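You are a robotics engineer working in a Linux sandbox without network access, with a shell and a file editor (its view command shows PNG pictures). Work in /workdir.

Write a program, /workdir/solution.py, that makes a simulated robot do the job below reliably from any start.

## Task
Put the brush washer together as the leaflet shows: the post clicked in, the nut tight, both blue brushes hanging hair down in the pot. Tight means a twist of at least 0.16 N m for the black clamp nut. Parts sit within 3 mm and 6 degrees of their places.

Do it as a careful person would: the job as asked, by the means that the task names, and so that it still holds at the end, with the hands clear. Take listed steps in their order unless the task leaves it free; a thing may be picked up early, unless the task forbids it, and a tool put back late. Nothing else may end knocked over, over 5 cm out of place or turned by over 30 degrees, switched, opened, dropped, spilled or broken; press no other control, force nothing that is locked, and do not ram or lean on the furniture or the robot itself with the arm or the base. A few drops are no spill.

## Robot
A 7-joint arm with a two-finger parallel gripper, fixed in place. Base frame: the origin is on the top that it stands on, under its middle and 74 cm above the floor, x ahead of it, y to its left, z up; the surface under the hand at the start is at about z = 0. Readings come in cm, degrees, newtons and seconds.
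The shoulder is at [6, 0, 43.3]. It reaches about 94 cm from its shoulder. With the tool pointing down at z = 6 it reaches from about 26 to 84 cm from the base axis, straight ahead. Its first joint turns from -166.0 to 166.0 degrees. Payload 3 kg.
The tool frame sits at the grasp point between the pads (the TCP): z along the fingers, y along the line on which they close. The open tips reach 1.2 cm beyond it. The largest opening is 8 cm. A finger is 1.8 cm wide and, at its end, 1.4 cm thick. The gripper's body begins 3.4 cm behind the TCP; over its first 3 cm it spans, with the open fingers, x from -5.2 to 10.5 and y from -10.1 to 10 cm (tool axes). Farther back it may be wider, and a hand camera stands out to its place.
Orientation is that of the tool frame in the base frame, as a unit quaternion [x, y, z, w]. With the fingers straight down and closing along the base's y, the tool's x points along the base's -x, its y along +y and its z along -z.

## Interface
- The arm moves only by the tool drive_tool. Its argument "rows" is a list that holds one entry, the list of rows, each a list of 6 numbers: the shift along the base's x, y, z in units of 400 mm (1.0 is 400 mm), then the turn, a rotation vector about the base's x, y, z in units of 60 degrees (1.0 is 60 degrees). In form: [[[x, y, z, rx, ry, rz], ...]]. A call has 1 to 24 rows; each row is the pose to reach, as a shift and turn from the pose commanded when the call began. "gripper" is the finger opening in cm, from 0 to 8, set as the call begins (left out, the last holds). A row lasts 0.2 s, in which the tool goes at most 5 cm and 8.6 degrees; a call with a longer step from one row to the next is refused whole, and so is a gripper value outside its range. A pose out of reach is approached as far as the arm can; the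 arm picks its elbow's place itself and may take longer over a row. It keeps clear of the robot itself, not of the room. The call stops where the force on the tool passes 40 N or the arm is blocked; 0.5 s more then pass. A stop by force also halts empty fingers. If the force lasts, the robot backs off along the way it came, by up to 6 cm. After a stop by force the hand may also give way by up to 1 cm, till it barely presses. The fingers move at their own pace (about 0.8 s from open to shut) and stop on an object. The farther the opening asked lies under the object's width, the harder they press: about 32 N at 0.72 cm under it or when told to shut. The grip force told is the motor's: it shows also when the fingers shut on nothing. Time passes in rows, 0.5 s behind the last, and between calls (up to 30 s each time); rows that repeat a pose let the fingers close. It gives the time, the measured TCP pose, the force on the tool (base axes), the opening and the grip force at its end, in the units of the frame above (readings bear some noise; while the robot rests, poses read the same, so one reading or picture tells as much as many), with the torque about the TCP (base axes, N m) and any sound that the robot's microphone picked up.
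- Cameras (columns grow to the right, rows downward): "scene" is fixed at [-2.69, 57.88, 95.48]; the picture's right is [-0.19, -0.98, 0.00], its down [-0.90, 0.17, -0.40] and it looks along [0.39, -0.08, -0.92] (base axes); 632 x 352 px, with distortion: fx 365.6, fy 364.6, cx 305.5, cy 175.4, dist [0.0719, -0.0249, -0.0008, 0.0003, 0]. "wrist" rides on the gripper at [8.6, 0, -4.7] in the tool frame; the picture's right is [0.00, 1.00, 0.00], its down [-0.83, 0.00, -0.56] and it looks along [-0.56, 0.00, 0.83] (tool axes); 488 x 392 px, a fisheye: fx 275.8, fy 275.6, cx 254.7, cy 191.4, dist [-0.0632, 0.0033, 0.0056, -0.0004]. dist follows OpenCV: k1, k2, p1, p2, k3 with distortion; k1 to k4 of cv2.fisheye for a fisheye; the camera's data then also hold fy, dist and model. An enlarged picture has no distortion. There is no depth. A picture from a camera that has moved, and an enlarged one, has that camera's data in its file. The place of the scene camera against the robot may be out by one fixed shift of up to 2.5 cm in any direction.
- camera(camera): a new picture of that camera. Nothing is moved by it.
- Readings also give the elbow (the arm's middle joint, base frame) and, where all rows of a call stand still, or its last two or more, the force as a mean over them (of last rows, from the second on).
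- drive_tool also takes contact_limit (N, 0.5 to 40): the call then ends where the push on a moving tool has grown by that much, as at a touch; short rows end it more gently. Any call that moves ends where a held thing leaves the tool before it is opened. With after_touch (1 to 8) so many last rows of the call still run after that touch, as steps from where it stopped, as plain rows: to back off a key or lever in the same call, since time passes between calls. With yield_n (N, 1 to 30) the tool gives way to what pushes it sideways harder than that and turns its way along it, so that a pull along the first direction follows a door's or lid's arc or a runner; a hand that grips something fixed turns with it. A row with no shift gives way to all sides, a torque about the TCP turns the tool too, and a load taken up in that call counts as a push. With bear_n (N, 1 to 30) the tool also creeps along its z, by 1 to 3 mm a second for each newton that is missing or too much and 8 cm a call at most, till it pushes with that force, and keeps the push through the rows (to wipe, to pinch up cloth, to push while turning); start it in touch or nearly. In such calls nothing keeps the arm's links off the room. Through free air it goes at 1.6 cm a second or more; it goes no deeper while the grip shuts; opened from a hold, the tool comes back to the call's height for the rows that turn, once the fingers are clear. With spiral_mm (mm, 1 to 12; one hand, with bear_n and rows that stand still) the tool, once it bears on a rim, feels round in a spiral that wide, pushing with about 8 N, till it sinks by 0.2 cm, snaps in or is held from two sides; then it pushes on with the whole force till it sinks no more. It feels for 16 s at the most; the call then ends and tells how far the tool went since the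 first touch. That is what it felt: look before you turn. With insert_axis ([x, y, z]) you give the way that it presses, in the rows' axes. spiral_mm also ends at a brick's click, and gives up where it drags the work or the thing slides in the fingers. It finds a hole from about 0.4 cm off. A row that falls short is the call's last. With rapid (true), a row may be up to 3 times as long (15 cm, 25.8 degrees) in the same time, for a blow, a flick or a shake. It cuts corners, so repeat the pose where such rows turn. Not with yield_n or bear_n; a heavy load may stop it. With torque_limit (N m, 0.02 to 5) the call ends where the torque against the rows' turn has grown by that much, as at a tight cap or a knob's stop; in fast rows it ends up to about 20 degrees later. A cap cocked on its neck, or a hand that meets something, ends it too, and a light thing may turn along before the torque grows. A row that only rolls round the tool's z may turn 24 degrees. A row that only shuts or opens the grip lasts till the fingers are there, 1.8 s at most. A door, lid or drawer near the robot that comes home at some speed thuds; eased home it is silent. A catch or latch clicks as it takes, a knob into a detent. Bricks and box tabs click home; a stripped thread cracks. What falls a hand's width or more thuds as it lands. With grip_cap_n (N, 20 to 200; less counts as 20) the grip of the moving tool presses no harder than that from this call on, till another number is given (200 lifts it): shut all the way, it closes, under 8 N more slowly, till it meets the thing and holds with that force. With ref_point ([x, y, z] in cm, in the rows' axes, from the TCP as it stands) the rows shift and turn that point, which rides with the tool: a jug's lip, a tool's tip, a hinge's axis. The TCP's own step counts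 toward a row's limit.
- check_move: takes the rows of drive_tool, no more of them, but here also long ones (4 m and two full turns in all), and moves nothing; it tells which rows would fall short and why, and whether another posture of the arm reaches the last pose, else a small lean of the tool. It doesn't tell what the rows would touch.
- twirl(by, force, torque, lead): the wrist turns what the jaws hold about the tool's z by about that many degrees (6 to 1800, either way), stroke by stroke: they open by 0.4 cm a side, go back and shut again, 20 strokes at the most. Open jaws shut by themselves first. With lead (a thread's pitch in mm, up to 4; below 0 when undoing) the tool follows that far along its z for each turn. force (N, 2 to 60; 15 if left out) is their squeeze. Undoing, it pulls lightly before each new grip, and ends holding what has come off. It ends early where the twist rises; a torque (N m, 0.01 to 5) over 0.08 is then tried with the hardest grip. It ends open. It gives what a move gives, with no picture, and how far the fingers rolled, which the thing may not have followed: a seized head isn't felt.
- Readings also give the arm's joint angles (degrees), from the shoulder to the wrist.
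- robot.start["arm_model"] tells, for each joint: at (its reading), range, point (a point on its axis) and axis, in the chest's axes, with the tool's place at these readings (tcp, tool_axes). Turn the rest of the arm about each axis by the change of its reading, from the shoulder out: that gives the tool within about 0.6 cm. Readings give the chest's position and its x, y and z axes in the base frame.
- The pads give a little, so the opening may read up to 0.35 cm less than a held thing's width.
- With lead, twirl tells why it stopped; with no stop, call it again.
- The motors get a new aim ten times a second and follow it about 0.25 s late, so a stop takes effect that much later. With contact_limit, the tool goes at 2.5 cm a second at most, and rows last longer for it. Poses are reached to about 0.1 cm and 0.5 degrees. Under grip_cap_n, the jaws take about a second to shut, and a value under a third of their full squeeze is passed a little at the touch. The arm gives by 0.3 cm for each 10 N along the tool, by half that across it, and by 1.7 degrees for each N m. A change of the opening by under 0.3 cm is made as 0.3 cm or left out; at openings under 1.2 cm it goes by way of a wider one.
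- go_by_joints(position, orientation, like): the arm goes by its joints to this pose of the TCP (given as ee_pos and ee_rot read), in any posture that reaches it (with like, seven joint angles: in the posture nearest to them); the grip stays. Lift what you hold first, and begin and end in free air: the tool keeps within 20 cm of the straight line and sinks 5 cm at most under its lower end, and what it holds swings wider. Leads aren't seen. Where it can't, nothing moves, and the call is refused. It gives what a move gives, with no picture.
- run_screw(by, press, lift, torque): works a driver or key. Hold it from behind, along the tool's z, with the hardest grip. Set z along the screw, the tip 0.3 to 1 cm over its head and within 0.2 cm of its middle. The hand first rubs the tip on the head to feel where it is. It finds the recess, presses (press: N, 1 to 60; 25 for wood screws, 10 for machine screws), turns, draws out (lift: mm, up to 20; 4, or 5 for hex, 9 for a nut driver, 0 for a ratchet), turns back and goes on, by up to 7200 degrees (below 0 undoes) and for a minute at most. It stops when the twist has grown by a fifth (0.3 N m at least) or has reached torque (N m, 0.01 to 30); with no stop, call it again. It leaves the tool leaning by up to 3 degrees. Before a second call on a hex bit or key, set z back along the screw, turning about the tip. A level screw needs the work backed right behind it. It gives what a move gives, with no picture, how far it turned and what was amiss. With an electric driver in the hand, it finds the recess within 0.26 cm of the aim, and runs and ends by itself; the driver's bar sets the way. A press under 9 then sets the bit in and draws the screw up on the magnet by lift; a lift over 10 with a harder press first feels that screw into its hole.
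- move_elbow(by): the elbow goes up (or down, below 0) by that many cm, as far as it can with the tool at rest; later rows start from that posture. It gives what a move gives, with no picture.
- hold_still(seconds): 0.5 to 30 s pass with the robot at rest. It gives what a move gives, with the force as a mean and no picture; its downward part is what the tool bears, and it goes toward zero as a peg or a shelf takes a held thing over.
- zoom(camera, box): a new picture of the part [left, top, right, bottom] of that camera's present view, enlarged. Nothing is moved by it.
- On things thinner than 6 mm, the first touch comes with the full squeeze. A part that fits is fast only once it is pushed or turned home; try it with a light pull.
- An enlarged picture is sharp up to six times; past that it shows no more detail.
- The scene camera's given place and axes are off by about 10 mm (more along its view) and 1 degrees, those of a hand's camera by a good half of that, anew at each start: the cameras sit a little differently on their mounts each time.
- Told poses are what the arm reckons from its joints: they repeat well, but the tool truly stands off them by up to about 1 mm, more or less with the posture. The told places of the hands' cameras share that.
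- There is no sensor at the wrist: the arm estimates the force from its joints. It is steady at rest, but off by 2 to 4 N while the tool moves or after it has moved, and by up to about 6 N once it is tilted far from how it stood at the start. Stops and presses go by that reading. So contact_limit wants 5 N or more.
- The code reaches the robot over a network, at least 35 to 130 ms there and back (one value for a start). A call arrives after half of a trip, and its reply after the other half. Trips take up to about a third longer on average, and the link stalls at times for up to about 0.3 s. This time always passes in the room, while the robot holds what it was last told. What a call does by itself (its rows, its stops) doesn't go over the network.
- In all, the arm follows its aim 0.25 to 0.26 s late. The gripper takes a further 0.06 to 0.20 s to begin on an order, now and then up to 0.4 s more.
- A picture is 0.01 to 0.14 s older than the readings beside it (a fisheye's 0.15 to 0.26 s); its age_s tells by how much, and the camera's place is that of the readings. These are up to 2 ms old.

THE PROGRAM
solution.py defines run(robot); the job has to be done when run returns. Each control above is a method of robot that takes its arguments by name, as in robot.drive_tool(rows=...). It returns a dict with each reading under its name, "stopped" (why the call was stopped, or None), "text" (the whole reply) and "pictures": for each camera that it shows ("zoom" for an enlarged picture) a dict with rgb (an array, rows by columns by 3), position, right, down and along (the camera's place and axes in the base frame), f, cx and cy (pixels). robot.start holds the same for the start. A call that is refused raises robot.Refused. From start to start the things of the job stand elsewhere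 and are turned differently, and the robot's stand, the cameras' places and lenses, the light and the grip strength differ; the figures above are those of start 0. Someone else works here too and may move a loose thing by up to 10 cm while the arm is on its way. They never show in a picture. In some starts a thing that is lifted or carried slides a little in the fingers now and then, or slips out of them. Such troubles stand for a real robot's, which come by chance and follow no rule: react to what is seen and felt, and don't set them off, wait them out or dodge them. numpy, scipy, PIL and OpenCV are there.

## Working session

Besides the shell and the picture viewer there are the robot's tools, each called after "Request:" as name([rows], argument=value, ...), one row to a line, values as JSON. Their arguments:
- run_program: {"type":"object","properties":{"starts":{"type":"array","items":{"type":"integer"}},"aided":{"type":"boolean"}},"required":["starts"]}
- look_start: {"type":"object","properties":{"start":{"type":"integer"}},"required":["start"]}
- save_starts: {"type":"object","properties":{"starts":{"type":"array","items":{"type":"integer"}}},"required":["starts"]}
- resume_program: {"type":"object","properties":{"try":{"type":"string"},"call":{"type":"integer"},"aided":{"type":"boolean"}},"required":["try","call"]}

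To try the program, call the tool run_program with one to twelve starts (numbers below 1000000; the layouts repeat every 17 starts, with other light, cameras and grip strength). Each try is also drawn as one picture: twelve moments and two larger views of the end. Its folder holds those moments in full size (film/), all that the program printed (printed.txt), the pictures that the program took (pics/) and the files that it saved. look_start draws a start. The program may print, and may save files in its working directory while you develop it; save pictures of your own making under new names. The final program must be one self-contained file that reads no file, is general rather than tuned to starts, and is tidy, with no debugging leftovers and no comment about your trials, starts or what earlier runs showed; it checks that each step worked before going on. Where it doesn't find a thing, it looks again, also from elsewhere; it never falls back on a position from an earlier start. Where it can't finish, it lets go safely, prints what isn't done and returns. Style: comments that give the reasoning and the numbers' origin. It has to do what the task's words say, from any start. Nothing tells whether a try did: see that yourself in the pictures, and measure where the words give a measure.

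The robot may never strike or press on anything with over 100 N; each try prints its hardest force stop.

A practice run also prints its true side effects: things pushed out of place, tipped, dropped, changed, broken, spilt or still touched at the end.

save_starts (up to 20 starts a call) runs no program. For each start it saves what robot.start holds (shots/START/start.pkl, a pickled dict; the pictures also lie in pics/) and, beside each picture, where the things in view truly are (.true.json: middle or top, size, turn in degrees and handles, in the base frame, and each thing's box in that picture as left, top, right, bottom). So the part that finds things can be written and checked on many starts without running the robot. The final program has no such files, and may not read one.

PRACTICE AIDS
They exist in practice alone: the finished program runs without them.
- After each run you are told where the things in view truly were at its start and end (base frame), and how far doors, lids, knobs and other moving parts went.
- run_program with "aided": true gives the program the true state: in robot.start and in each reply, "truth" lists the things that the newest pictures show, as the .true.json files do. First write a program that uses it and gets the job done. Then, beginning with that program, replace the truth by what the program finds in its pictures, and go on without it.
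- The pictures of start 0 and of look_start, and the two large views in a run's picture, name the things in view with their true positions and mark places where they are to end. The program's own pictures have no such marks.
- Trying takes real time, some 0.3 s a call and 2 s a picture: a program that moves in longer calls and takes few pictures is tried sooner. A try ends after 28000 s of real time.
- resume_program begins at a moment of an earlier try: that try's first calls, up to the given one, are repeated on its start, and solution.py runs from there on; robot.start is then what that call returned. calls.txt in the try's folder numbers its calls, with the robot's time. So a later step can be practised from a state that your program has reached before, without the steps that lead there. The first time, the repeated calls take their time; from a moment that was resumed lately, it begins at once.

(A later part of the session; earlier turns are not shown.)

```bash
cd /workdir; cat src/20_plan.py src/30_arm.py
```

```text
# ---------------------------------------------------------------- the arm's shape, postures and paths

FINGER_REACH, FINGER_HALF = 1.2, 0.9     # the tips beyond the TCP, and half a finger's width

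# The hand as balls in the tool frame: body, the block on its back, camera and stalk, flange, wrist.
HAND_BALLS = np.array(
    [(x, y, -4.4, 1.0) for x in (-2, 0, 2) for y in np.linspace(-9.1, 9.1, 11)]
    + [(0, y, z, 3.1) for y in (-7.2, -3.6, 0, 3.6, 7.2) for z in (-6.8, -11.0)]
    + [(-4.2, y, z, 1.0) for y in (-1.2, 1.2) for z in (-4.6, -7.2)]
    + [(9.0, 0, -5.3, 2.1), (6.3, 0, -6.8, 1.2), (4.0, 0, -7.8, 1.2)]
    + [(0, 0, -13.7, 5.0), (0, 0, -19.5, 5.5), (0, 0, -23.5, 5.5)])
HAND_MARGIN, ARM_MARGIN = 0.5, 1.5       # least room; the elbow's place is less certain than the hand's


def finger_balls(opening):
    half = opening / 2
    one = [(x, half + y, z, 0.45) for x in (-0.5, 0.5) for y in (0.45, 0.95) for z in (0.75, -0.3)]
    one = np.array(one + [(0, half + 1.4, -1.5, 0.9), (0, half + 1.9, -2.8, 0.9)])
    return np.r_[one, one * (1, -1, 1, 1)]


class Planner:
    """Kinematics from the arm's model, and the choice of postures and paths that keep clear."""

    def __init__(self, start, world):
        model, axes = start["arm_model"], np.array(start["chest axes"])
        self.world = world
        self.zero = np.radians(model["at"])
        self.low, self.high = np.radians(model["range"]).T
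        self.points = np.array(model["point"]) @ axes + start["chest position"]
        self.axes = unit(np.array(model["axis"]) @ axes)
        self.cross = np.cross(np.eye(3), self.axes[:, None])
        self.tool = shift(*(np.array(model["tcp"]) @ axes + start["chest position"]))
        self.tool[:3, :3] = Rotation.from_matrix((np.array(model["tool_axes"]) @ axes).T).as_matrix()
        self.shoulder = self.points[1]
        self.random = np.random.default_rng(0)

    def forward(self, joints):
        """Tool poses, and each joint's point and axis, for a stack of postures."""
        count = len(joints)
        pose = np.tile(np.eye(4), (count, 1, 1))
        points, axes = np.zeros((2, count, 7, 3))
        for j, (point, axis, cross) in enumerate(zip(self.points, self.axes, self.cross)):
            points[:, j] = pose[:, :3, :3] @ point + pose[:, :3, 3]
            axes[:, j] = pose[:, :3, :3] @ axis
            angle = (joints[:, j] - self.zero[j])[:, None, None]
            pose[:, :3, :3] = pose[:, :3, :3] @ (np.eye(3) + np.sin(angle) * cross
                                                 + (1 - np.cos(angle)) * (cross @ cross))
            pose[:, :3, 3] = points[:, j] - pose[:, :3, :3] @ point
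        return pose @ self.tool, points, axes

    def solve(self, poses, joints, rounds=45, relax=1.0):
        """Damped least-squares postures for the poses, and whether each is reached.

        With relax, the spare freedom draws the joints off their ends and the elbow upright."""
        arm = 30.0                       # cm that count as much as one radian
        middle, half = (self.low + self.high) / 2, (self.high - self.low) / 2
        for count in range(rounds + 1):
            now, points, axes = self.forward(joints)
            error = np.c_[(poses[:, :3, 3] - now[:, :3, 3]) / arm,
                          rotation_vectors(poses[:, :3, :3] @ now[:, :3, :3].swapaxes(1, 2))]
            if count == rounds:
                return joints, np.linalg.norm(error, axis=1) * arm < 0.1
            columns = np.concatenate([np.cross(axes, now[:, None, :3, 3] - points) / arm, axes], 2)
            jacobian = columns.swapaxes(1, 2)
            drift = -0.3 * ((joints - middle) / half) ** 9
            drift[:, 2] -= 0.05 * joints[:, 2]
            drift *= relax * (count < rounds - 8)
            wanted = error[..., None] - jacobian @ drift[..., None]
            step = drift + (columns @ np.linalg.solve(jacobian @ columns + 1e-3 * np.eye(6), wanted))[..., 0]
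            step /= np.maximum(np.abs(step).max(1, keepdims=True) / 0.4, 1)
            joints = np.clip(joints + step, self.low + 0.04, self.high - 0.04)

    def room(self, poses, balls, skip=()):
        """The least distance between the things and balls that ride on each of the poses."""
        centres = balls[:, :3] @ poses[:, :3, :3].swapaxes(1, 2) + poses[:, None, :3, 3]
        return (self.world.distance(centres, skip) - balls[:, 3]).min(1)

    def arm_room(self, points, axes):
        """The same for elbow, forearm and wrist, whose strut lies to one side of the sixth joint."""
        elbow, wrist, along, side = points[:, 3], points[:, 4], axes[:, 4], axes[:, 5]
        centres = np.stack([elbow, wrist - 30 * along, wrist - 22 * along, wrist - 14 * along + 7 * side,
                            wrist - 7 * along + 8 * side, wrist + 7 * side, wrist], 1)
        return (self.world.distance(centres) - (8, 6.5, 6, 4.5, 4.5, 5.5, 6)).min(1)

    def strain(self, joints):
        """A cost for postures near a joint's end, near the stretched arm or with the elbow swung out."""
        spare = np.degrees(np.minimum(joints - self.low, self.high - joints))
        stretch = np.maximum(60 - np.degrees(joints[:, 3]), 0)       # the arm is straight at 27
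        return ((np.maximum(15 - spare, 0) / 7) ** 2).sum(1) + (stretch / 11) ** 2 \
            + 0.4 * np.abs(joints[:, 2]) + 0.2 * np.abs(joints[:, 4])

    def rate(self, moves, joints, opening, skip=(), load=np.zeros((0, 4))):
        """Costs (inf where it can't be done) and first postures of moves, each a run of tool poses.

        The fingers, and a load, may touch the things named in skip."""
        moves = np.array(moves)
        count, steps = moves.shape[:2]
        flat = moves.reshape(-1, 4, 4)
        room = self.room(flat, HAND_BALLS) - HAND_MARGIN
        fingers = self.room(flat, np.r_[finger_balls(opening), load], (*skip, "table"))
        room = np.minimum(room, np.where(fingers > 0, 1.5 + fingers, -1)).reshape(count, steps).min(1)
        costs, postures = np.full(count, np.inf), np.zeros((count, 7))
        free = np.flatnonzero(room > 0)
        if not len(free):
            return costs, postures

        # Seeds: the wrist straight or rolled to either side, the last joint at either side of its middle.
        seeds = np.array([(0, 0.3, 0, 2.1, roll, 0.6 + 0.3 * abs(roll), last)
                          for roll in (0, 1.3, -1.3) for last in (-2.4, -0.8, 0.8)])
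        index = np.repeat(free, len(seeds))
        trial = np.tile(seeds, (len(free), 1))
        wrist = moves[index, -1, :3, 3] - 20 * moves[index, -1, :3, 2] - self.shoulder
        trial[:, 0] = np.arctan2(wrist[:, 1], wrist[:, 0])
        trial, reached = self.solve(moves[index, steps // 2], trial)
        index, trial = index[reached], trial[reached]
        if not len(index):
            return costs, postures
        first, reached = self.solve(moves[index, 0], trial, 15, 0)
        trial, strain, least = first, 0, room[index]
        for step in range(steps):
            trial, there = self.solve(moves[index, step], trial, 10, 0)
            reached &= there
            strain = np.maximum(strain, self.strain(trial))
            least = np.minimum(least, self.arm_room(*self.forward(trial)[1:]) - ARM_MARGIN)
        cost = strain + 0.5 * np.maximum(3 - least, 0) ** 2 + 0.15 * np.abs(first - joints).sum(1)
        for i in np.flatnonzero(reached & (least > 0)):
            if cost[i] < costs[index[i]]:
                costs[index[i]], postures[index[i]] = cost[i], first[i]
        return costs, postures

    def path(self, start, goal, balls):
        """Postures from start to goal between which the joints can run evenly without touching."""
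        def room(joints):
            poses, points, axes = self.forward(joints)
            return np.minimum(self.room(poses, balls), self.arm_room(points, axes) - 1), poses

        ends = np.array([start, goal])
        end_room, end_poses = room(ends)

        def clear(a, b, margin):
            # The margin wanted on the way narrows to what there is at the two ends.
            joints = np.linspace(a, b, int(np.abs(a - b).max() / 0.03) + 3)
            found, poses = room(joints)
            away = np.linalg.norm(poses[:, None, :3, 3] - end_poses[:, :3, 3], axis=2)
            return (found >= np.minimum(margin, (end_room - 0.2 * np.abs(end_room) - 0.1 + 0.15 * away).min(1))).all()

        # Stations on the way: both ends lifted, and postures with the hand high and drawn in.
        lifts = np.array([raised(pose, height) for pose in end_poses for height in (6, 13, 22)])
        lifted, reached = self.solve(lifts, np.repeat(ends, 3, 0), 20, 0)
        mix = self.random.random((45, 1))
        loose = start * mix + goal * (1 - mix) + self.random.normal(0, 0.25, (45, 7))
        loose[:, 1] -= self.random.uniform(0.1, 0.8, 45)
        own = np.repeat(ends, 4, 0)
        own[:, 1] -= np.tile((0.1, 0.2, 0.35, 0.55), 2)
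        stations = np.clip(np.r_[lifted[reached], own, loose], self.low + 0.1, self.high - 0.1)
        nodes = np.r_[ends, stations[room(stations)[0] > 3]]
        lengths = np.linalg.norm((nodes[:, None] - nodes) * (1.5, 1.5, 1, 1, 0.6, 0.6, 0.3), axis=2)
        for margin in (4.0, 2.0):
            queue, done = [(0.0, 0.0, [0])], set()
            while queue:
                _, length, route = heapq.heappop(queue)
                here = route[-1]
                if here in done or (len(route) > 1 and not clear(nodes[route[-2]], nodes[here], margin)):
                    continue
                if here == 1:
                    return nodes[route]
                done.add(here)
                for other in set(range(len(nodes))) - done:
                    further = length + lengths[here, other] + 0.1
                    heapq.heappush(queue, (further + lengths[other, 1], further, route + [other]))
        raise Setback("no clear way for the arm")


# ---------------------------------------------------------------- moving

class Arm:
    """Moves the robot and keeps track of its last readings and of the pose last commanded."""

    def __init__(self, robot, planner):
        self.robot, self.planner = robot, planner
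        self.opening = 8.0
        self.held = {}                   # the held part's pose in the tool frame, by its name
        self.heard = ""
        self.note(robot.start)
        self.aim = self.pose

    def note(self, reply):
        self.reply = reply
        self.pose = shift(*reply["ee_pos"])
        self.pose[:3, :3] = Rotation.from_quat(reply["ee_rot"]).as_matrix()
        self.joints = np.radians(reply["joint angles"])
        self.width = reply["width"]
        self.force = np.array(reply.get("mean force", reply["wrist_force"]))
        self.heard += " " + str(reply.get("heard", ""))
        return reply

    @property
    def load(self):
        return load_of(self.held)

    def rows_to(self, goal, fractions):
        move = (goal[:3, 3] - self.aim[:3, 3]) / 40
        spin = np.degrees(rotation_vectors(goal[:3, :3] @ self.aim[:3, :3].T)) / 60
        return [[(np.r_[move, spin] * fraction).tolist() for fraction in fractions]]

    def line(self, goal, step=3.0, rest=0, **options):
        """Goes straight to the pose, step cm a row, and rests there; False if it was stopped."""
        while True:
            angle = np.degrees(np.linalg.norm(rotation_vectors(goal[:3, :3] @ self.aim[:3, :3].T)))
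            count = max(int(np.ceil(max(gap(goal, self.aim) / step, angle / 6))), 1)
            now = min(count, 24 - rest)
            fractions = [(i + 1) / count for i in range(now)] + [1.0] * (rest if now == count else 0)
            rows = self.rows_to(goal, fractions)
            if self.note(self.robot.drive_tool(rows=rows, **options))["stopped"]:
                self.aim = self.pose
                return False
            if now == count:
                self.aim = goal
                return True
            last = np.array(rows[0][-1])
            position = self.aim[:3, 3] + 40 * last[:3]
            self.aim = turn(*(60 * last[3:])) @ self.aim
            self.aim[:3, 3] = position

    def grip(self, opening, **options):
        self.opening = opening
        self.note(self.robot.drive_tool(rows=[[[0.0] * 6]], gripper=opening, **options))
        return self.width

    def travel(self, goal, posture):
        """Goes to the pose, in that posture, by a path that keeps clear of everything known."""
        route = self.planner.path(self.joints, posture, np.r_[HAND_BALLS, finger_balls(self.width), self.load])
        # Short legs keep the robot's own joint motion near the one that was checked.
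        legs = np.concatenate([np.linspace(a, b, int(np.abs((b - a) * (1, 1, 1, 1, 1, 1, 0.5)).max() / 0.8) + 2)[1:]
                               for a, b in zip(route, route[1:])])
        poses = self.planner.forward(legs)[0]
        poses[-1] = goal
        for pose, joints in zip(poses, legs):
            try:
                reply = self.robot.go_by_joints(
                    position=pose[:3, 3].tolist(), like=np.degrees(joints).tolist(),
                    orientation=Rotation.from_matrix(pose[:3, :3]).as_quat().tolist())
            except self.robot.Refused as refusal:
                raise Setback(f"the arm refused its way ({refusal})")
            self.note(reply)
            self.aim = self.pose if reply["stopped"] else pose
            if reply["stopped"] or gap(self.pose, pose) > 1:
                raise Setback(f"the arm was stopped on its way ({reply['stopped']})")

    def go(self, moves, skip=()):
        """Travels to the beginning of the best of the moves; tells which, or None if none can be made."""
        costs, postures = self.planner.rate(moves, self.joints, self.width, skip, self.load)
        if np.isinf(costs.min()):
            return None
        self.travel(moves[costs.argmin()][0], postures[costs.argmin()])
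        return costs.argmin()
```

```bash
cd /workdir; cat src/40_see.py src/45_find.py src/50_eye.py
```

```text
# ---------------------------------------------------------------- pictures

def nudge(x):
    """The small change of pose given as a shift and a rotation vector."""
    return shift(*x[:3]) @ turn(*x[3:6])


def hand_solids(width):
    """What the hand hides from its own camera, in the tool frame: pads, their holders and the body."""
    fingers = [box(half_x, (outer - inner) / 2, back, front, y=side * (width + inner + outer) / 2)
               for side in (-1, 1)
               for half_x, inner, outer, back, front in ((1.0, -0.05, 1.5, -1.3, 1.3), (1.1, 0.5, 3.0, -3.4, -0.6))]
    return fingers + [box(3.1, 10.2, -12, -3.2)]


def colours_of(rgb):
    """Maps, 0 to 1, of how well each pixel has the colours of the parts.  The bare table counts as white."""
    rgb = cv2.GaussianBlur(rgb.astype(np.float32), (0, 0), 0.7)
    least = rgb.min(2)
    low, high = np.percentile(least, (70, 95))
    red, green, blue = np.moveaxis(rgb / np.maximum(rgb[(least >= low) & (least <= high)].mean(0), 1), 2, 0)
    light = (red + green + blue) / 3 + 0.02
    warm, yellow = (red - green) / light, (green - blue) / light

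    def ramp(values, none, full):
        return np.clip((values - none) / (full - none), 0, 1)

    # The limits lie between what the parts, and the floor and furniture, showed under many lights.
    return {"green": ramp(warm, -0.02, -0.15) * ramp(yellow, -0.25, -0.1), "red": ramp(warm, 0.35, 0.7),
            "blue": ramp(yellow, -0.1, -0.35), "wood": ramp(yellow, 0.1, 0.17) * ramp(warm, 0.6, 0.35) * (warm > 0),
            "black": ramp(light, 0.6, 0.35) * ramp(np.hypot(warm, yellow), 0.4, 0.2),
            "brown": ramp(warm, 0.08, 0.25), "grey": ramp(np.hypot(warm, yellow), 0.25, 0.12)}


class View:
    """A picture of the hand camera, with the tool's pose and what the hand hid at that time."""

    def __init__(self, picture, tool, mount, width, held=None):
        self.picture, self.tool, self.mount = picture, tool, mount
        self.size = np.array(picture["rgb"].shape[1::-1])
        # The square root evens out the grain between dark and bright.
        self.image = cv2.GaussianBlur(np.sqrt(picture["rgb"].astype(np.float32) / 255), (0, 0), 0.7)
        self.hand = hand_solids(width)
        self.held = held or {}
        self.colours = colours_of(picture["rgb"])

    @property
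    def camera(self):
        return self.tool @ self.mount

    def project(self, points):
        """Pixels of points in the camera's frame."""
        lens = self.picture
        if "dist" not in lens:
            return lens["f"] * points[..., :2] / np.maximum(points[..., 2:], 0.1) + (lens["cx"], lens["cy"])
        side = np.hypot(points[..., 0], points[..., 1]) + 1e-9
        angle = np.arctan2(side, points[..., 2])
        bent = angle * np.polyval([*lens["dist"][::-1], 1], angle ** 2) / side
        # The fisheye counts from the corner of its first pixel, the arrays from that pixel's middle.
        return points[..., :2] * bent[..., None] * (lens["f"], lens["fy"]) + (lens["cx"] - 0.5, lens["cy"] - 0.5)

    def pixels(self, points):
        return self.project(carry(inverse(self.camera), points))

    def covers(self, pixels):
        """Whether pixels lie in the picture, and off the fisheye's dark corners."""
        inside = ((pixels > 3) & (pixels < self.size - 4)).all(-1)
        if "dist" in self.picture:
            inside &= np.linalg.norm(pixels - (self.picture["cx"], self.picture["cy"]), axis=-1) < FISHEYE_RIM
        return inside

    def shows(self, points, things):
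        """Whether points are in the picture and not behind the hand, its load or one of the things."""
        seen = self.covers(self.pixels(points))
        screens = [(self.tool, self.hand)] + [(pose, bodies(name)) for name, pose in {**self.held, **things}.items()]
        for pose, solids in screens:
            back = inverse(pose)
            local, eye = carry(back, points), carry(back, self.camera[:3, 3])
            for solid in solids:
                seen &= ~solid.hides(local, eye)
        return seen

    def open_to(self, things):
        """The map of a fisheye's pixels that neither the hand nor one of the things covers."""
        lens = self.picture
        columns, rows = (np.linspace(1, side - 2, side // 3) for side in self.size)
        bent = (np.stack(np.meshgrid(columns, rows), -1).reshape(-1, 2) - (lens["cx"], lens["cy"])) / lens["f"]
        angle = wanted = np.linalg.norm(bent, axis=1, keepdims=True)
        for _ in range(6):
            angle = wanted / np.polyval([*lens["dist"][::-1], 1], angle ** 2)
        far = carry(self.camera, 300 * np.c_[np.sin(angle) * unit(bent), np.cos(angle)])
        mask = self.shows(far, things).reshape(len(rows), len(columns)).astype(np.uint8)
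        return cv2.erode(cv2.resize(mask, tuple(self.size), interpolation=cv2.INTER_NEAREST), np.ones((5, 5)))

    def edge_map(self, blur):
        """For each pixel the edge near it, as a vector of twice its angle, about 1 long if it is clear."""
        down, right = (slope - cv2.GaussianBlur(slope, (0, 0), 4) for slope in np.gradient(self.image, axis=(0, 1)))
        xx, xy, yy = (right * right).sum(2), (right * down).sum(2), (down * down).sum(2)
        doubled = np.stack([xx - yy, 2 * xy], -1) / (xx + yy + FAINT ** 2)[..., None]
        return cv2.GaussianBlur(doubled, (0, 0), blur) * np.hypot(1, 0.6 * blur)

    def outline(self, name, pose, things):
        """The edges of a thing that should show: points and directions, in its own frame."""
        eye = carry(inverse(pose), self.camera[:3, 3])
        spacing = 5 * np.linalg.norm(eye) / self.picture["f"]
        points, ways = (np.concatenate(each) for each in
                        zip(*(solid.edges(eye, spacing) for solid in SOLIDS[kind(name)])))
        seen = self.shows(carry(pose, points), {**things, name: pose})
        return points[seen], ways[seen]

    def across(self, points, ways):
        """Pixels of edge points given in the camera's frame, and the directions square to the edges."""
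        pixels = self.project(points)
        return pixels, unit(self.project(points + 0.02 * ways) - pixels)[..., ::-1] * (-1, 1)

    def seek(self, pixels, normals, reach):
        """Offsets along the normals to the best edge within reach pixels, and that edge's contrast."""
        steps = np.linspace(-1, 1, 25) * (reach + 1)
        stride = steps[1] - steps[0]
        spots = (pixels[:, None, None] + normals[:, None, None] * steps[:, None, None]
                 + normals[:, None, None, ::-1] * (-1, 1) * np.arange(-2, 3)[:, None]).astype(np.float32)
        spots = spots.reshape(len(pixels), -1, 2)
        profile = cv2.remap(self.image, spots, None, cv2.INTER_LINEAR, borderMode=cv2.BORDER_REPLICATE)
        profile = profile.reshape(len(pixels), len(steps), 5, 3).mean(2)
        slope = np.linalg.norm(np.gradient(profile, axis=1), axis=2) / min(stride, 1)
        before, here, after = slope[:, :-2], slope[:, 1:-1], slope[:, 2:]
        # Of several edges a near one is preferred, unless it is much fainter.
        merit = ((here >= before) & (here > after)) * here * np.exp(-2 * (steps[1:-1] / reach) ** 2)
        best = np.arange(len(pixels)), merit.argmax(1)
        fine = 0.5 * (before - after)[best] / np.minimum((before - 2 * here + after)[best], -1e-9)
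        return steps[1:-1][best[1]] + stride * fine.clip(-1, 1), here[best] * (merit[best] > 0)


FISHEYE_RIM = 255                        # pixels from the middle
FAINT = 0.012                            # an edge's least slope per pixel, about twice the grain's


def fit(views, place, spread, reach, things):
    """Finds the unknowns that lay the edges of things on those in the pictures.

    place(x, view) gives the things' poses by name, and the camera's pose.  The unknowns are expected
    within spread of zero, the edges within reach cm of where they then lie.  Also gives the share of
    the edges that were found."""
    spread = np.array(spread, float)
    x = np.zeros(len(spread))
    outlines = [{name: view.outline(name, pose, {**things, **poses}) for name, pose in poses.items()}
                for view in views for poses in [place(x, view)[0]]]
    used = [(view, outline) for view, outline in zip(views, outlines) if sum(len(p) for p, _ in outline.values()) > 5]
    if not used:
        return x, 0.0

    def seen(x, view, outline):
        poses, camera = place(x * spread, view)
        frames = {name: inverse(camera) @ pose for name, pose in poses.items()}
        return (np.concatenate([carry(frames[name], points) for name, (points, _) in outline.items()]),
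                np.concatenate([ways @ frames[name][:3, :3].T for name, (_, ways) in outline.items()]))

    for scale in reach * 0.62 ** np.arange(8):
        normal, pull, hits = np.eye(len(x)), -x, []
        for view, outline in used:
            points, ways = seen(x, view, outline)
            pixels, normals = view.across(points, ways)
            per_cm = view.picture["f"] / np.median(np.linalg.norm(points, axis=1))
            span = max(scale * per_cm, 2.0)
            offsets, contrast = view.seek(pixels, normals, span)
            slopes = np.stack([((view.project(seen(x + 0.01 * step, view, outline)[0]) - pixels) * normals).sum(1)
                               for step in np.eye(len(x))], 1) / 0.01
            # Neighbouring points err alike, so each counts as good to a pixel or to 0.2 mm only.
            error = max(1.0, 0.02 * per_cm, span / 3)
            weights = np.clip(contrast / FAINT - 0.7, 0, 2) / 2 / (1 + (2 * offsets / error) ** 2) / error ** 2
            normal += slopes.T @ (slopes * weights[:, None])
            pull += slopes.T @ (offsets * weights)
            hits.append((contrast > FAINT) & (np.abs(offsets) < max(1.0, 0.03 * per_cm)))
        x = x + np.linalg.solve(normal, pull)
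    return x * spread, np.concatenate(hits).mean()


# ---------------------------------------------------------------- finding things

class Looks:
    """What a thing shows to an eye, in its own frame: edges, and spots of known colour."""

    def __init__(self, parts, eye, seen=None):
        """parts gives the poses of the thing's parts by name; seen tells which points nothing else hides."""
        def shown(points):
            hidden = [solid.hides(carry(inverse(pose), points), carry(inverse(pose), eye))
                      for name, pose in parts.items() for solid in bodies(name)]
            return ~np.any(hidden + [np.zeros(len(points), bool) if seen is None else ~seen(points)], 0)

        points, ways, self.spots = [], [], []
        for name, pose in parts.items():
            for solid in SOLIDS[kind(name)]:
                edge, way = solid.edges(carry(inverse(pose), eye), 0.4)
                keep = shown(carry(pose, edge))
                points.append(carry(pose, edge[keep]))
                ways.append(way[keep] @ pose[:3, :3].T)
                if solid.colour and keep.any():
                    inward = edge[keep] + 0.4 * (edge[keep].mean(0) - edge[keep])
                    self.spots += [(solid.colour, spot) for spot in carry(pose, evenly(inward, 8))]
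        self.points, self.ways = evenly(np.concatenate(points), 120), evenly(np.concatenate(ways), 120)


def pick_out(image, pixels):
    """The image's values at the pixels, and zero outside it."""
    flat = pixels.reshape(-1, 2).astype(np.float32)
    values = [cv2.remap(image, chunk[None], None, cv2.INTER_NEAREST)[0]
              for chunk in np.array_split(flat, len(flat) // 30000 + 1)]
    return np.concatenate(values).reshape(*pixels.shape[:-1], *image.shape[2:])


def likeness(looks, poses, views, masks, grain, most=120):
    """For each pose, 0 to 1, how well the pictures show the thing there, give or take grain cm."""
    points, ways = evenly(looks.points, most), evenly(looks.ways, most)
    spots = [looks.spots[i] for i in evenly(np.arange(len(looks.spots)), most // 2)]
    edge, edge_seen, paint, paint_seen = np.zeros((4, len(poses)))
    for view, mask in zip(views, masks):
        frames = (inverse(view.camera) @ poses).astype(np.float32)
        turns, origins = frames[:, :3, :3].swapaxes(1, 2), frames[:, None, :3, 3]
        pixels, normals = view.across(points.astype(np.float32) @ turns + origins, ways.astype(np.float32) @ turns)
        blur = 0.4 * grain * view.picture["f"] / np.median(np.linalg.norm(origins, axis=2))
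        doubled, seen = pick_out(view.edge_map(max(blur, 0.8)), pixels), pick_out(mask, pixels)
        x, y = np.moveaxis(normals, -1, 0)
        edge += (seen * (doubled[..., 0] * (x * x - y * y) + doubled[..., 1] * 2 * x * y).clip(-0.3, 1)).mean(1)
        edge_seen += seen.mean(1)
        for colour, spot in spots:
            pixel = view.project(spot @ turns + origins[:, 0])
            seen = pick_out(mask, pixel) / len(spots)
            paint += seen * pick_out(view.colours[colour], pixel)
            paint_seen += seen
    # What only a part of one picture bears out counts for less than what several agree on.
    return edge.clip(0) / (edge_seen + 0.3) * (paint / (paint_seen + 0.1) if spots else 1)


def polish(looks, poses, views, masks, grain, spread, axes=np.eye(3)):
    """The likeliest pose, and its likeness, in an ever finer random search round the given ones.

    spread tells how far to search along and about each of the axes."""
    random = np.random.default_rng(0)
    for scale in (1, 0.4, 0.16):
        poses = np.resize(poses[:100], (1500, 4, 4))
        moves = random.normal(size=(1500, 6)) * spread * scale
        moves[:100] = 0
        poses[:, :3, 3] += moves[:, :3] @ axes.T
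        poses[:, :3, :3] = Rotation.from_rotvec(moves[:, 3:] @ axes.T, degrees=True).as_matrix() @ poses[:, :3, :3]
        scores = likeness(looks, poses, views, masks, grain * np.sqrt(scale))
        poses = poses[np.argsort(-scores)]
    return poses[0], scores.max()


def search(parts, resting, views, world, screens, middle, reach, grain=0.5, spins=True):
    """The likeliest pose, and its likeness, of a thing on the table within reach of a middle.

    resting is its pose on a table at height 0, but for where it stands and how it is turned."""
    looks = Looks(parts, carry(inverse(resting), 60 * UP))
    masks = [view.open_to(screens) for view in views]
    # Only where the pictures show the colour of its first spot can that spot be.
    colour, anchor = looks.spots[0]
    anchor = carry(resting, anchor)
    steps = np.arange(-reach, reach + grain, grain)
    places = np.stack(np.meshgrid(middle[0] + steps, middle[1] + steps, anchor[2] + world.table), -1).reshape(-1, 3)
    seen, painted = np.zeros((2, len(places)))
    for view, mask in zip(views, masks):
        pixels = view.pixels(places)
        seen += pick_out(mask, pixels)
        painted += pick_out(mask * view.colours[colour], pixels)
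    places = places[painted > 0.3 * np.maximum(seen, 1)]
    places = places[world.distance(places, {"table", "unknown"} | (set(world) - set(screens))) > 0.4]
    if not len(places):
        return None, 0.0
    radius = np.linalg.norm((carry(resting, looks.points) - anchor)[:, :2], axis=1).mean()
    yaws = np.linspace(0, 360, int(2 * np.pi * radius / grain) if spins else 1, endpoint=False)
    turned = np.array([turn(z=yaw) @ shift(*-anchor) @ resting for yaw in yaws])
    places = evenly(places, 200000 // len(yaws))
    poses = np.repeat(turned, len(places), 0)
    poses[:, :3, 3] += np.tile(places, (len(yaws), 1))
    poses = poses[np.argsort(-likeness(looks, poses, views, masks, grain, 16))[:2500]]
    poses = poses[np.argsort(-likeness(looks, poses, views, masks, grain))]
    return polish(looks, poses, views, masks, grain, np.array([0.6, 0.6, 0, 0, 0, 35 * spins / radius]) * grain)


def calibrate(views, foot, world):
    """The camera's true place on the hand, and the foot's pose, from pictures of the foot from many sides."""
    corners = np.c_[SOLIDS["foot"][0].corners, np.full(4, FOOT_TOP)]
    # The foot lies flat, on a table near height zero; the camera is off by about 0.5 cm and 0.7 degrees.
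    spread = np.array([2, 2, 0.15, 0.03, 0.03, 4, 0.5, 0.5, 0.5, 0.7, 0.7, 0.7])
    sightings = []
    for view in views:
        pose, score = search({"foot": np.eye(4)}, np.eye(4), [view], world, {}, foot[:2, 3], 12)
        if score > 0.25 and pose[:3, 0] @ foot[:3, 0] > 0.95:
            x, _ = fit([view], lambda x, v: ({"foot": pose @ nudge(x)}, v.camera), [1, 1, 1, 1, 1, 2], 0.6, {})
            sightings.append((view, view.pixels(carry(pose @ nudge(x), corners))))

    def misses(x):
        pose, slip = foot @ nudge(x * spread), nudge((x * spread)[6:])
        return np.concatenate([x] + [(view.project(carry(inverse(view.camera @ slip) @ pose, corners)) - pixels).ravel()
                                     for view, pixels in sightings])

    x = least_squares(misses, np.zeros(12), loss="soft_l1").x * spread
    foot, slip = foot @ nudge(x), nudge(x[6:])
    x, share = fit(views, lambda x, v: ({"foot": foot @ nudge(x)}, v.camera @ slip @ nudge(x[6:])), spread, 0.2, {})
    return views[0].mount @ slip @ nudge(x[6:]), foot @ nudge(x), share


# ---------------------------------------------------------------- the hand camera

def camera_pose(picture):
    pose = shift(*picture["position"])
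    pose[:3, :3] = Rotation.from_matrix(np.c_[picture["right"], picture["down"], picture["along"]]).as_matrix()
    return pose


class Eye:
    """Takes pictures with the hand camera and measures things in them."""

    def __init__(self, robot, arm):
        self.robot, self.arm = robot, arm
        self.told = inverse(arm.pose) @ camera_pose(robot.start["pictures"]["wrist"])
        self.mount = self.told.copy()    # shared by all views, so that calibrating it corrects them all

    def look(self):
        # A picture is older than the readings, so the arm has to stand for a moment.
        self.arm.note(self.robot.hold_still(seconds=0.5))
        picture = self.robot.camera(camera="wrist")["pictures"]["wrist"]
        # The camera's axes are told with more digits than the tool's.
        tool = camera_pose(picture) @ inverse(self.told)
        tool[:3, 3] = self.arm.pose[:3, 3]
        return View(picture, tool, self.mount, self.arm.width, {n: tool @ hold for n, hold in self.arm.held.items()})

    def closer(self, view, parts, pose, things):
        """The view and, if the parts are small in it, an enlargement of them."""
        poses = {name: pose @ at for name, at in parts.items()}
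        pixels = np.concatenate([view.pixels(carry(at, view.outline(name, at, {**things, **poses})[0]))
                                 for name, at in poses.items()])
        if len(pixels) < 10:
            return [view]
        # Past six times an enlargement shows no more detail.
        half = max(np.ptp(pixels, axis=0).max() / 2 + 10, view.size[0] / 12)
        if half > 0.42 * view.size[1]:
            return [view]
        middle = np.clip((pixels.min(0) + pixels.max(0)) / 2, half, view.size - half)
        corners = np.r_[middle - half, middle + half].astype(int).tolist()
        picture = self.robot.zoom(camera="wrist", box=corners)["pictures"]["zoom"]
        return [view, View(picture, view.tool, self.mount, self.arm.width, view.held)]

    def facing(self, point, yaw, lean, distance, off=15.0):
        """The tool pose from which the point is that far away, off degrees from the fingers' direction."""
        sight = distance * np.array([-np.sin(np.radians(off)), 0, np.cos(np.radians(off))])
        return shift(*point) @ fingers_down(yaw, lean) @ shift(*-(self.mount[:3, 3] + sight))


def measure(views, parts, pose, spread, things, frame=None, reach=0.3):
    """The pose that fits the pictures best, and the share of its edges that they show.

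    The spread is along and about the axes of the frame, or of the base if none is given."""
    frame = shift(*pose[:3, 3]) if frame is None else frame

    def moved(x):
        return frame @ nudge(x) @ inverse(frame) @ pose

    x, share = fit(views, lambda x, view: ({name: moved(x) @ at for name, at in parts.items()}, view.camera),
                   spread, reach, things)
    return moved(x), share
```

```bash
cd /workdir; cat src/60_survey.py src/70_job.py
```

```text
# ---------------------------------------------------------------- the survey

ITSELF = np.eye(4)
ROUND = ("pot", "sieve", "nut")
# How the parts are laid out at first, and the least likeness at which each counts as found.
LAID_OUT = {"hanger": (ITSELF, 0.35), "block": (ITSELF, 0.33), "brush": (shift(z=BRUSH_ON_REST) @ turn(x=90), 0.15),
            "pot": (ITSELF, 0.35), "nut": (ITSELF, 0.3), "sieve": (ITSELF, 0.2)}


class Survey:
    """Finds the things on the table from high up, and keeps the world up to date."""

    def __init__(self, arm, eye, world):
        self.arm, self.eye, self.world = arm, eye, world
        self.shoulder = arm.planner.shoulder
        self.mounted = {"foot": ITSELF}  # the assembled parts' poses in the foot's frame

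    def azimuth(self, pose):
        x, y, _ = pose[:3, 3] - self.shoulder
        return np.degrees(np.arctan2(y, x))

    def overlook(self, azimuth):
        """A list of one view from high up and near the robot, or of none if the arm can't get there."""
        station = shift(*self.shoulder[:2], 50) @ turn(z=azimuth) @ shift(34) @ fingers_down(180, 15)
        return [] if self.arm.go([[station]]) is None else [self.eye.look()]

    def set_foot(self, foot):
        self.world.update({name: foot @ at for name, at in self.mounted.items()})

    def begin(self):
        """Finds the foot, the leaflet and the wall, calibrates the camera, and then finds the parts."""
        arm, world = self.arm, self.world
        world["unknown"] = ITSELF
        if not arm.line(raised(arm.aim, max(45 - arm.aim[2, 3], 0))):
            raise Setback("the hand was stopped on its way up")
        views, ahead = [], self.azimuth(arm.pose)
        for offset in (0, 45, -45, 90, -90, 135, -135):
            views += self.overlook(ahead + offset)
            if self.find_foot(views, (0, 0), 100):
                break
        else:
            raise Setback("the foot was not found")
        ahead = self.azimuth(world["foot"])
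        for offset in (30, -30, 0):
            views += self.overlook(ahead + offset)
        self.find_foot(views, (0, 0), 100)
        for offset in (60, -60, 90, -90):
            if self.find_leaflet(views):
                break
            views += self.overlook(ahead + offset)

        top = carry(world["foot"], FOOT_TOP * UP)
        for yaw, lean, distance in ((180, 0, 23), (270, -15, 24), (90, 0, 27), (0, 15, 25), (180, -20, 26)):
            stations = [[self.eye.facing(top, ahead + yaw + more, lean, distance + back, max(15, lean + 10))]
                        for more in (0, -20, 20, -40) for back in (0, 5)]
            if arm.go(stations) is not None:
                views.append(self.eye.look())
        self.eye.mount[:], foot, share = calibrate(views, world["foot"], world)
        if share < 0.6:
            raise Setback("the camera could not be calibrated on the foot")
        world.table = foot[2, 3]
        self.set_foot(foot)
        self.find_leaflet(views)
        self.find_parts(views)

    def find_foot(self, views, middle, reach):
        screens = {name: self.world[name] for name in ("robot", "leaflet") if name in self.world}
        foot, score = search(self.mounted, ITSELF, views, self.world, screens, middle, reach, 1.0)
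        if score > 0.3:
            self.set_foot(foot)
        return score > 0.3

    def find_leaflet(self, views):
        page, score = search({"page": ITSELF}, PAGE_SLOPE, views, self.world, {}, (0, 0), 130, 1.0)
        if score < 0.2:
            return False
        self.world["leaflet"] = page @ LEAFLET_OF_PAGE
        # The wall stands a hand's width behind the leaflet and meets the table in a dark line.
        stand = page @ inverse(PAGE_SLOPE)
        masks = [view.open_to(self.world.but()) for view in views]
        wall, score = polish(Looks({"skirting": ITSELF}, 60 * UP), [stand @ shift(y=31)], views, masks, 1.5,
                             np.array([0, 6, 0, 0, 0, 8]), stand[:3, :3])
        self.world["wall"] = wall if score > 0.25 else stand @ shift(y=24)
        return True

    def find_parts(self, views):
        """Finds the parts that are not yet mounted; for missing ones it looks from further sides."""
        world = self.world
        loose = [name for name in ("hanger", "block", "brush 1", "brush 2", "pot", "nut", "sieve")
                 if name not in self.mounted]
        ahead = self.azimuth(world["foot"])
        for offsets in ((15, -15), (50, -50), ()):
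            for name in loose + ["post"] * ("post" not in self.mounted):
                world.pop(name, None)
            # Each thing found hides its pixels from the searches that follow, so the plainest come first.
            for name in loose:
                resting, least = LAID_OUT[kind(name)]
                pose, score = search({name: ITSELF}, resting, views, world, world.but(), world["foot"][:2, 3], 60,
                                     spins=name not in ROUND)
                if score > least:
                    world[name] = pose
                    if name == "block" and "post" not in self.mounted:
                        world["post"] = raised(pose, BLOCK_TOP)
            if all(name in world for name in loose):
                break
            for offset in offsets:
                views = views + self.overlook(ahead + offset)
        if "rest" not in world and "brush 1" in world and "brush 2" in world:
            middle = (world["brush 1"] + world["brush 2"])[:3] @ (0, 0, 0.3, 0.5)
            world["rest"] = shift(*middle[:2], world.table) @ turn(z=heading(world["brush 1"]))
        world.pop("unknown", None)


# ---------------------------------------------------------------- handling the parts

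class Handling(NamedTuple):
    """How a kind of part is gripped and set in."""
    spot: tuple                          # where the TCP goes, in the part's frame
    spins: tuple                         # turns of the hand about the part's axis that grip it alike
    leans: tuple                         # and its leans about the closing line
    opening: float                       # of the fingers, before and after the grip
    width: float                         # between the fingers when it is held
    entry: float                         # how far above its seat it first meets the other parts
    sides: tuple = (0.0,)                # how far beside the spot the fingers close


ANY_SPIN = tuple(range(0, 360, 30))
HANDLING = {
    # The pot is wider than the fingers open, so it is taken by its wall.
    "pot": Handling((0, 0, 5.0), ANY_SPIN, (0, 15, -15, 30, -30), 3.0, 0.2, 0.8, (4.125, -4.125)),
    "sieve": Handling((0, 0, 6.3), ANY_SPIN, (0, 15, -15, 30, -30, 42, -42), 3.0, 1.4, 5.8),
    "post": Handling((0, 0, 9.25), (0, 90, 180, 270), (0, 15, -15, 30, -30), 4.0, 1.6, 1.4),
    # The hanger's sides are parallel at its wide end only.
    "hanger": Handling((7.95, 0, 1.0), (0, 180), (0, 10, -10, 20, -20, 30, -30), 8.0, 6.4, 2.0),
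    "nut": Handling((0, 0, 1.55), ANY_SPIN, (0, 15, -15, 30, -30), 5.0, 2.8, 1.0),
    # A brush is taken across its collar; the hand then lies nearly level when the brush hangs.
    "brush": Handling((0, 0, 1.6), tuple(range(0, 360, 15)), (75, 82, 90, -65, -75, -90), 3.0, 1.4, 8.5),
}
STANDOFF = 9.0                           # the hand looks at a part from this far back
TOUCH = 7.0                              # a touch, clear of the 4 N that the force errs by in motion
ASSEMBLY = ("foot", "pot", "sieve", "post", "hanger")


class Job:
    def __init__(self, robot):
        self.robot, self.world = robot, World()
        self.planner = Planner(robot.start, self.world)
        self.arm = Arm(robot, self.planner)
        self.eye = Eye(robot, self.arm)
        self.survey = Survey(self.arm, self.eye, self.world)
        self.mounted = self.survey.mounted

    # ---- planning

    def seats(self, name):
        """The poses in the foot's frame in which the part would be mounted."""
        if name == "hanger":
            return [SEAT[name]]
        if kind(name) == "brush":
            places = [self.mounted["hanger"] @ shift(x, y, HANGER_TOP) for x, y in HOLES]
            places = [at for at in places if all(gap(at, other) > 2 for other in self.mounted.values())]
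        else:
            places = [self.mounted["post"] @ inverse(SEAT["post"]) @ SEAT[name] if name == "nut" else SEAT[name]]
        return [at @ turn(z=spin) for at in places for spin in HANDLING[kind(name)].spins]

    def grips(self, name):
        """The tool poses that would grip the part where it is, from above and clear of what it lies on."""
        how, pose = HANDLING[kind(name)], self.world[name]
        floor = self.world.table + (0.6 if kind(name) == "brush" else 0.15)
        tips = [(x, y, FINGER_REACH) for x in (-FINGER_HALF, FINGER_HALF) for y in (-how.width / 2, how.width / 2)]
        tools = [pose @ shift(*how.spot) @ turn(z=spin) @ shift(y=side) @ fingers_down(0, lean)
                 for spin in how.spins for side in how.sides for lean in how.leans]
        return [raised(tool, max(floor - carry(tool, tips)[:, 2].min(), 0))
                for tool in tools if tool[2, 2] < -0.6 and abs(tool[2, 1]) < 0.3]

    def ways_in(self, name, hold, places):
        """For each place the hand's move: above it, down to it, and back from it."""
        goals = [place @ inverse(hold) for place in places]
        return [[raised(goal, HANDLING[kind(name)].entry + 3), goal, backed(goal, STANDOFF)] for goal in goals]

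    def plan(self, name, places):
        """The grip and the posture that best serve both to take the part and to set it in one of the places."""
        how, world = HANDLING[kind(name)], self.world
        tools = self.grips(name)
        costs, postures = self.planner.rate([[backed(tool, STANDOFF), tool, raised(tool, 3)] for tool in tools],
                                            self.arm.joints, how.opening, (name, "block", "rest"))
        costs += [8 * (1 + tool[2, 2]) + 5 * abs(tool[2, 1]) for tool in tools]      # upright is best
        pose, options = world.pop(name), []
        for i in np.argsort(costs)[:np.isfinite(costs).sum()]:
            hold = inverse(tools[i]) @ pose
            cost = self.planner.rate(self.ways_in(name, hold, places), postures[i], how.opening, ASSEMBLY,
                                     load_of({name: hold}))[0].min()
            if np.isfinite(cost):
                options.append((costs[i] + cost, i))
            if len(options) == 10:
                break
        world[name] = pose
        return (tools[min(options)[1]], postures[min(options)[1]]) if options else None

    # ---- taking

    def sight(self, name, view):
        """Measures a part where it stands, in the view from the standoff; gives the pictures used."""
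        world, expected = self.world, self.world[name]
        # The bright steel of the post hardly shows against the table; the block that it stands in does.
        parts = {"block": shift(z=-BLOCK_TOP), name: ITSELF} if name == "post" else {name: ITSELF}
        resting = shift(z=expected[2, 3] - world.table) @ turn(z=-heading(expected)) @ shift(*-expected[:3, 3]) @ expected
        others = world.but(*parts)
        pose, score = search(parts, resting, [view], world, others, expected[:2, 3], 14, spins=name not in ROUND)
        if score < 0.15:
            raise Setback(f"the {name} is not where it was")
        if name == "post" or name in ROUND:
            step = 90 if name == "post" else 0.1
            pose = pose @ turn(z=step * round((heading(expected) - heading(pose)) / step))
        views = self.eye.closer(view, parts, pose, others)
        pose, share = measure(views, parts, pose, (0.3, 0.3, 0.06, 0.2, 0.2, 2), others)
        world.update({part: pose @ at for part, at in parts.items()})
        say("sight", name, round(score, 2), round(share, 2), ps(inverse(expected) @ pose))
        if gap(pose, expected) > 2 or pose[:3, 0] @ expected[:3, 0] < 0.98:
            raise Setback(f"the {name} has moved")
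        return parts, views

    def take(self, name, tool, posture):
        how, arm, world = HANDLING[kind(name)], self.arm, self.world
        grip = inverse(world[name]) @ tool
        arm.grip(how.opening)
        arm.travel(backed(tool, STANDOFF), posture)
        parts, views = self.sight(name, self.eye.look())
        tool = world[name] @ grip
        if not (arm.line(backed(tool, 5), contact_limit=TOUCH) and arm.line(backed(tool, 0.4), 0.4, contact_limit=TOUCH)):
            raise Setback(f"the hand met something on its way to the {name}")
        # A second look from so much nearer tells depth from place, and shows that the part is still there.
        others = world.but(*parts)
        near = self.eye.closer(self.eye.look(), parts, world[name], others)
        pose, share = measure(views + near, parts, world[name], (0.2, 0.2, 0.15, 0.3, 0.3, 1), others)
        still = measure(near, parts, pose, (0.03,) * 6, others, reach=0.05)[1]
        say("near", name, round(share, 2), round(still, 2), ps(inverse(world[name]) @ pose))
        if still < 0.25:
            raise Setback(f"the {name} is not between the fingers")
        world[name] = pose
        if not arm.line(pose @ grip, 0.15, rest=1, contact_limit=TOUCH):
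            arm.line(backed(arm.pose, 0.1))
        before = arm.pose
        width = arm.grip(0)
        say("width", name, width, arm.force)
        if abs(width - how.width) > 0.4:
            arm.grip(how.opening)
            raise Setback(f"the fingers closed to {width:.1f} cm on the {name}")
        arm.held = {name: inverse(before) @ world.pop(name)}
        self.share_held = 0.0
        self.check_hold(self.eye.look())
        arm.line(raised(arm.aim, 3), 0.6)
        self.check_hold(self.eye.look())

    def check_hold(self, view):
        """Measures how the part sits in the fingers, where it can slide and swing about the closing line."""
        arm = self.arm
        (name, hold), = arm.held.items()
        spread = (0.2, 0.04, 0.2, 0.4, 2, 0.4)
        views = self.eye.closer(view, arm.held, view.tool, {})
        pose, share = measure(views, arm.held, view.tool, spread, {}, view.tool)
        say("hold", name, round(share, 2), arm.width, ps(inverse(view.tool) @ pose))
        if abs(arm.width - HANDLING[kind(name)].width) > 0.4:
            arm.held = {}
            raise Setback(f"the {name} slipped out of the fingers")
        arm.held = {name: inverse(view.tool) @ pose @ hold}
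        for each in views:
            each.held = {name: pose @ hold}

    # ---- mounting

    def track_foot(self, view):
        """Measures the foot anew, with the hanger if that is clamped to it; False if it isn't where it was."""
        foot = self.world["foot"]
        parts = {name: self.mounted[name] for name in (("foot", "hanger") if "nut" in self.mounted else ("foot",))}
        others = self.world.but(*parts)
        pose, share = measure(self.eye.closer(view, parts, foot, others), parts, foot,
                              (0.3, 0.3, 0.1, 0.1, 0.1, 1), others, reach=0.4)
        say("foot", round(share, 2), ps(inverse(foot) @ pose))
        if share > 0.5:
            self.survey.set_foot(pose)
        return share > 0.5

    def bring(self, name):
        """Carries the held part to just above its seat; gives the seat and the tool pose that puts it there."""
        arm, world, seats = self.arm, self.world, self.seats(name)
        choice = arm.go(self.ways_in(name, arm.held[name], [world["foot"] @ seat for seat in seats]), ASSEMBLY)
        if choice is None:
            raise Setback(f"the {name} can't be brought to its place as it is held")
        for last in (False, True):
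            view = self.eye.look()
            self.check_hold(view)
            self.track_foot(view)
            goal = world["foot"] @ seats[choice] @ inverse(arm.held[name])
            arm.line(raised(goal, HANDLING[kind(name)].entry + 0.5), 1.0, rest=last)
        return seats[choice], goal

    def lower(self, goal, step=0.2):
        """Lowers the hand till it touches; tells how far above the goal that is."""
        touched = not self.arm.line(raised(goal, -0.2), step, contact_limit=TOUCH)
        say("lower", touched, ps(inverse(goal) @ self.arm.pose), self.arm.force)
        return self.arm.pose[2, 3] - goal[2, 3]

    def let_go(self, name):
        arm = self.arm
        arm.grip(HANDLING[kind(name)].opening)
        arm.held = {}
        arm.line(backed(arm.aim, STANDOFF), 1.5)

    def confirm(self, name, seat):
        view = self.eye.look()
        self.world[name] = self.world["foot"] @ seat
        self.track_foot(view)
        place, others = self.world["foot"] @ seat, self.world.but(name)
        parts = {name: ITSELF}
        pose, share = measure(self.eye.closer(view, parts, place, others), parts, place, (0.2, 0.2, 0.2, 2, 2, 2), others)
        say("confirm", name, round(share, 2), ps(inverse(place) @ pose))
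        self.mounted[name] = seat
        self.survey.set_foot(self.world["foot"])

    def mount(self, name):
        arm = self.arm
        plan = self.plan(name, [self.world["foot"] @ seat for seat in self.seats(name)])
        if plan is None:
            raise Setback(f"no grip on the {name} serves")
        self.take(name, *plan)
        seat, goal = self.bring(name)
        if name == "nut":
            self.lower(raised(goal, 0.7), 0.1)
            for _ in range(4):
                arm.note(self.robot.twirl(by=1800, force=15, torque=0.25, lead=10 * PITCH))
                say("twirl", arm.reply["text"], ps(inverse(goal) @ arm.pose))
                if arm.pose[2, 3] - goal[2, 3] < 0.1:
                    break
            arm.aim = arm.pose
        else:
            self.lower(goal, 0.1 if name == "hanger" else 0.2)
        if name == "post":
            arm.heard = ""
            for depth in (0.4, 0.7, 1.0):
                arm.line(raised(goal, -depth), 0.1, rest=2)
                say("press", arm.heard, arm.force, ps(inverse(goal) @ arm.pose))
                if "snap" in arm.heard:
                    break
            arm.line(goal, 0.2)
        self.let_go(name)
        self.confirm(name, seat)
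```

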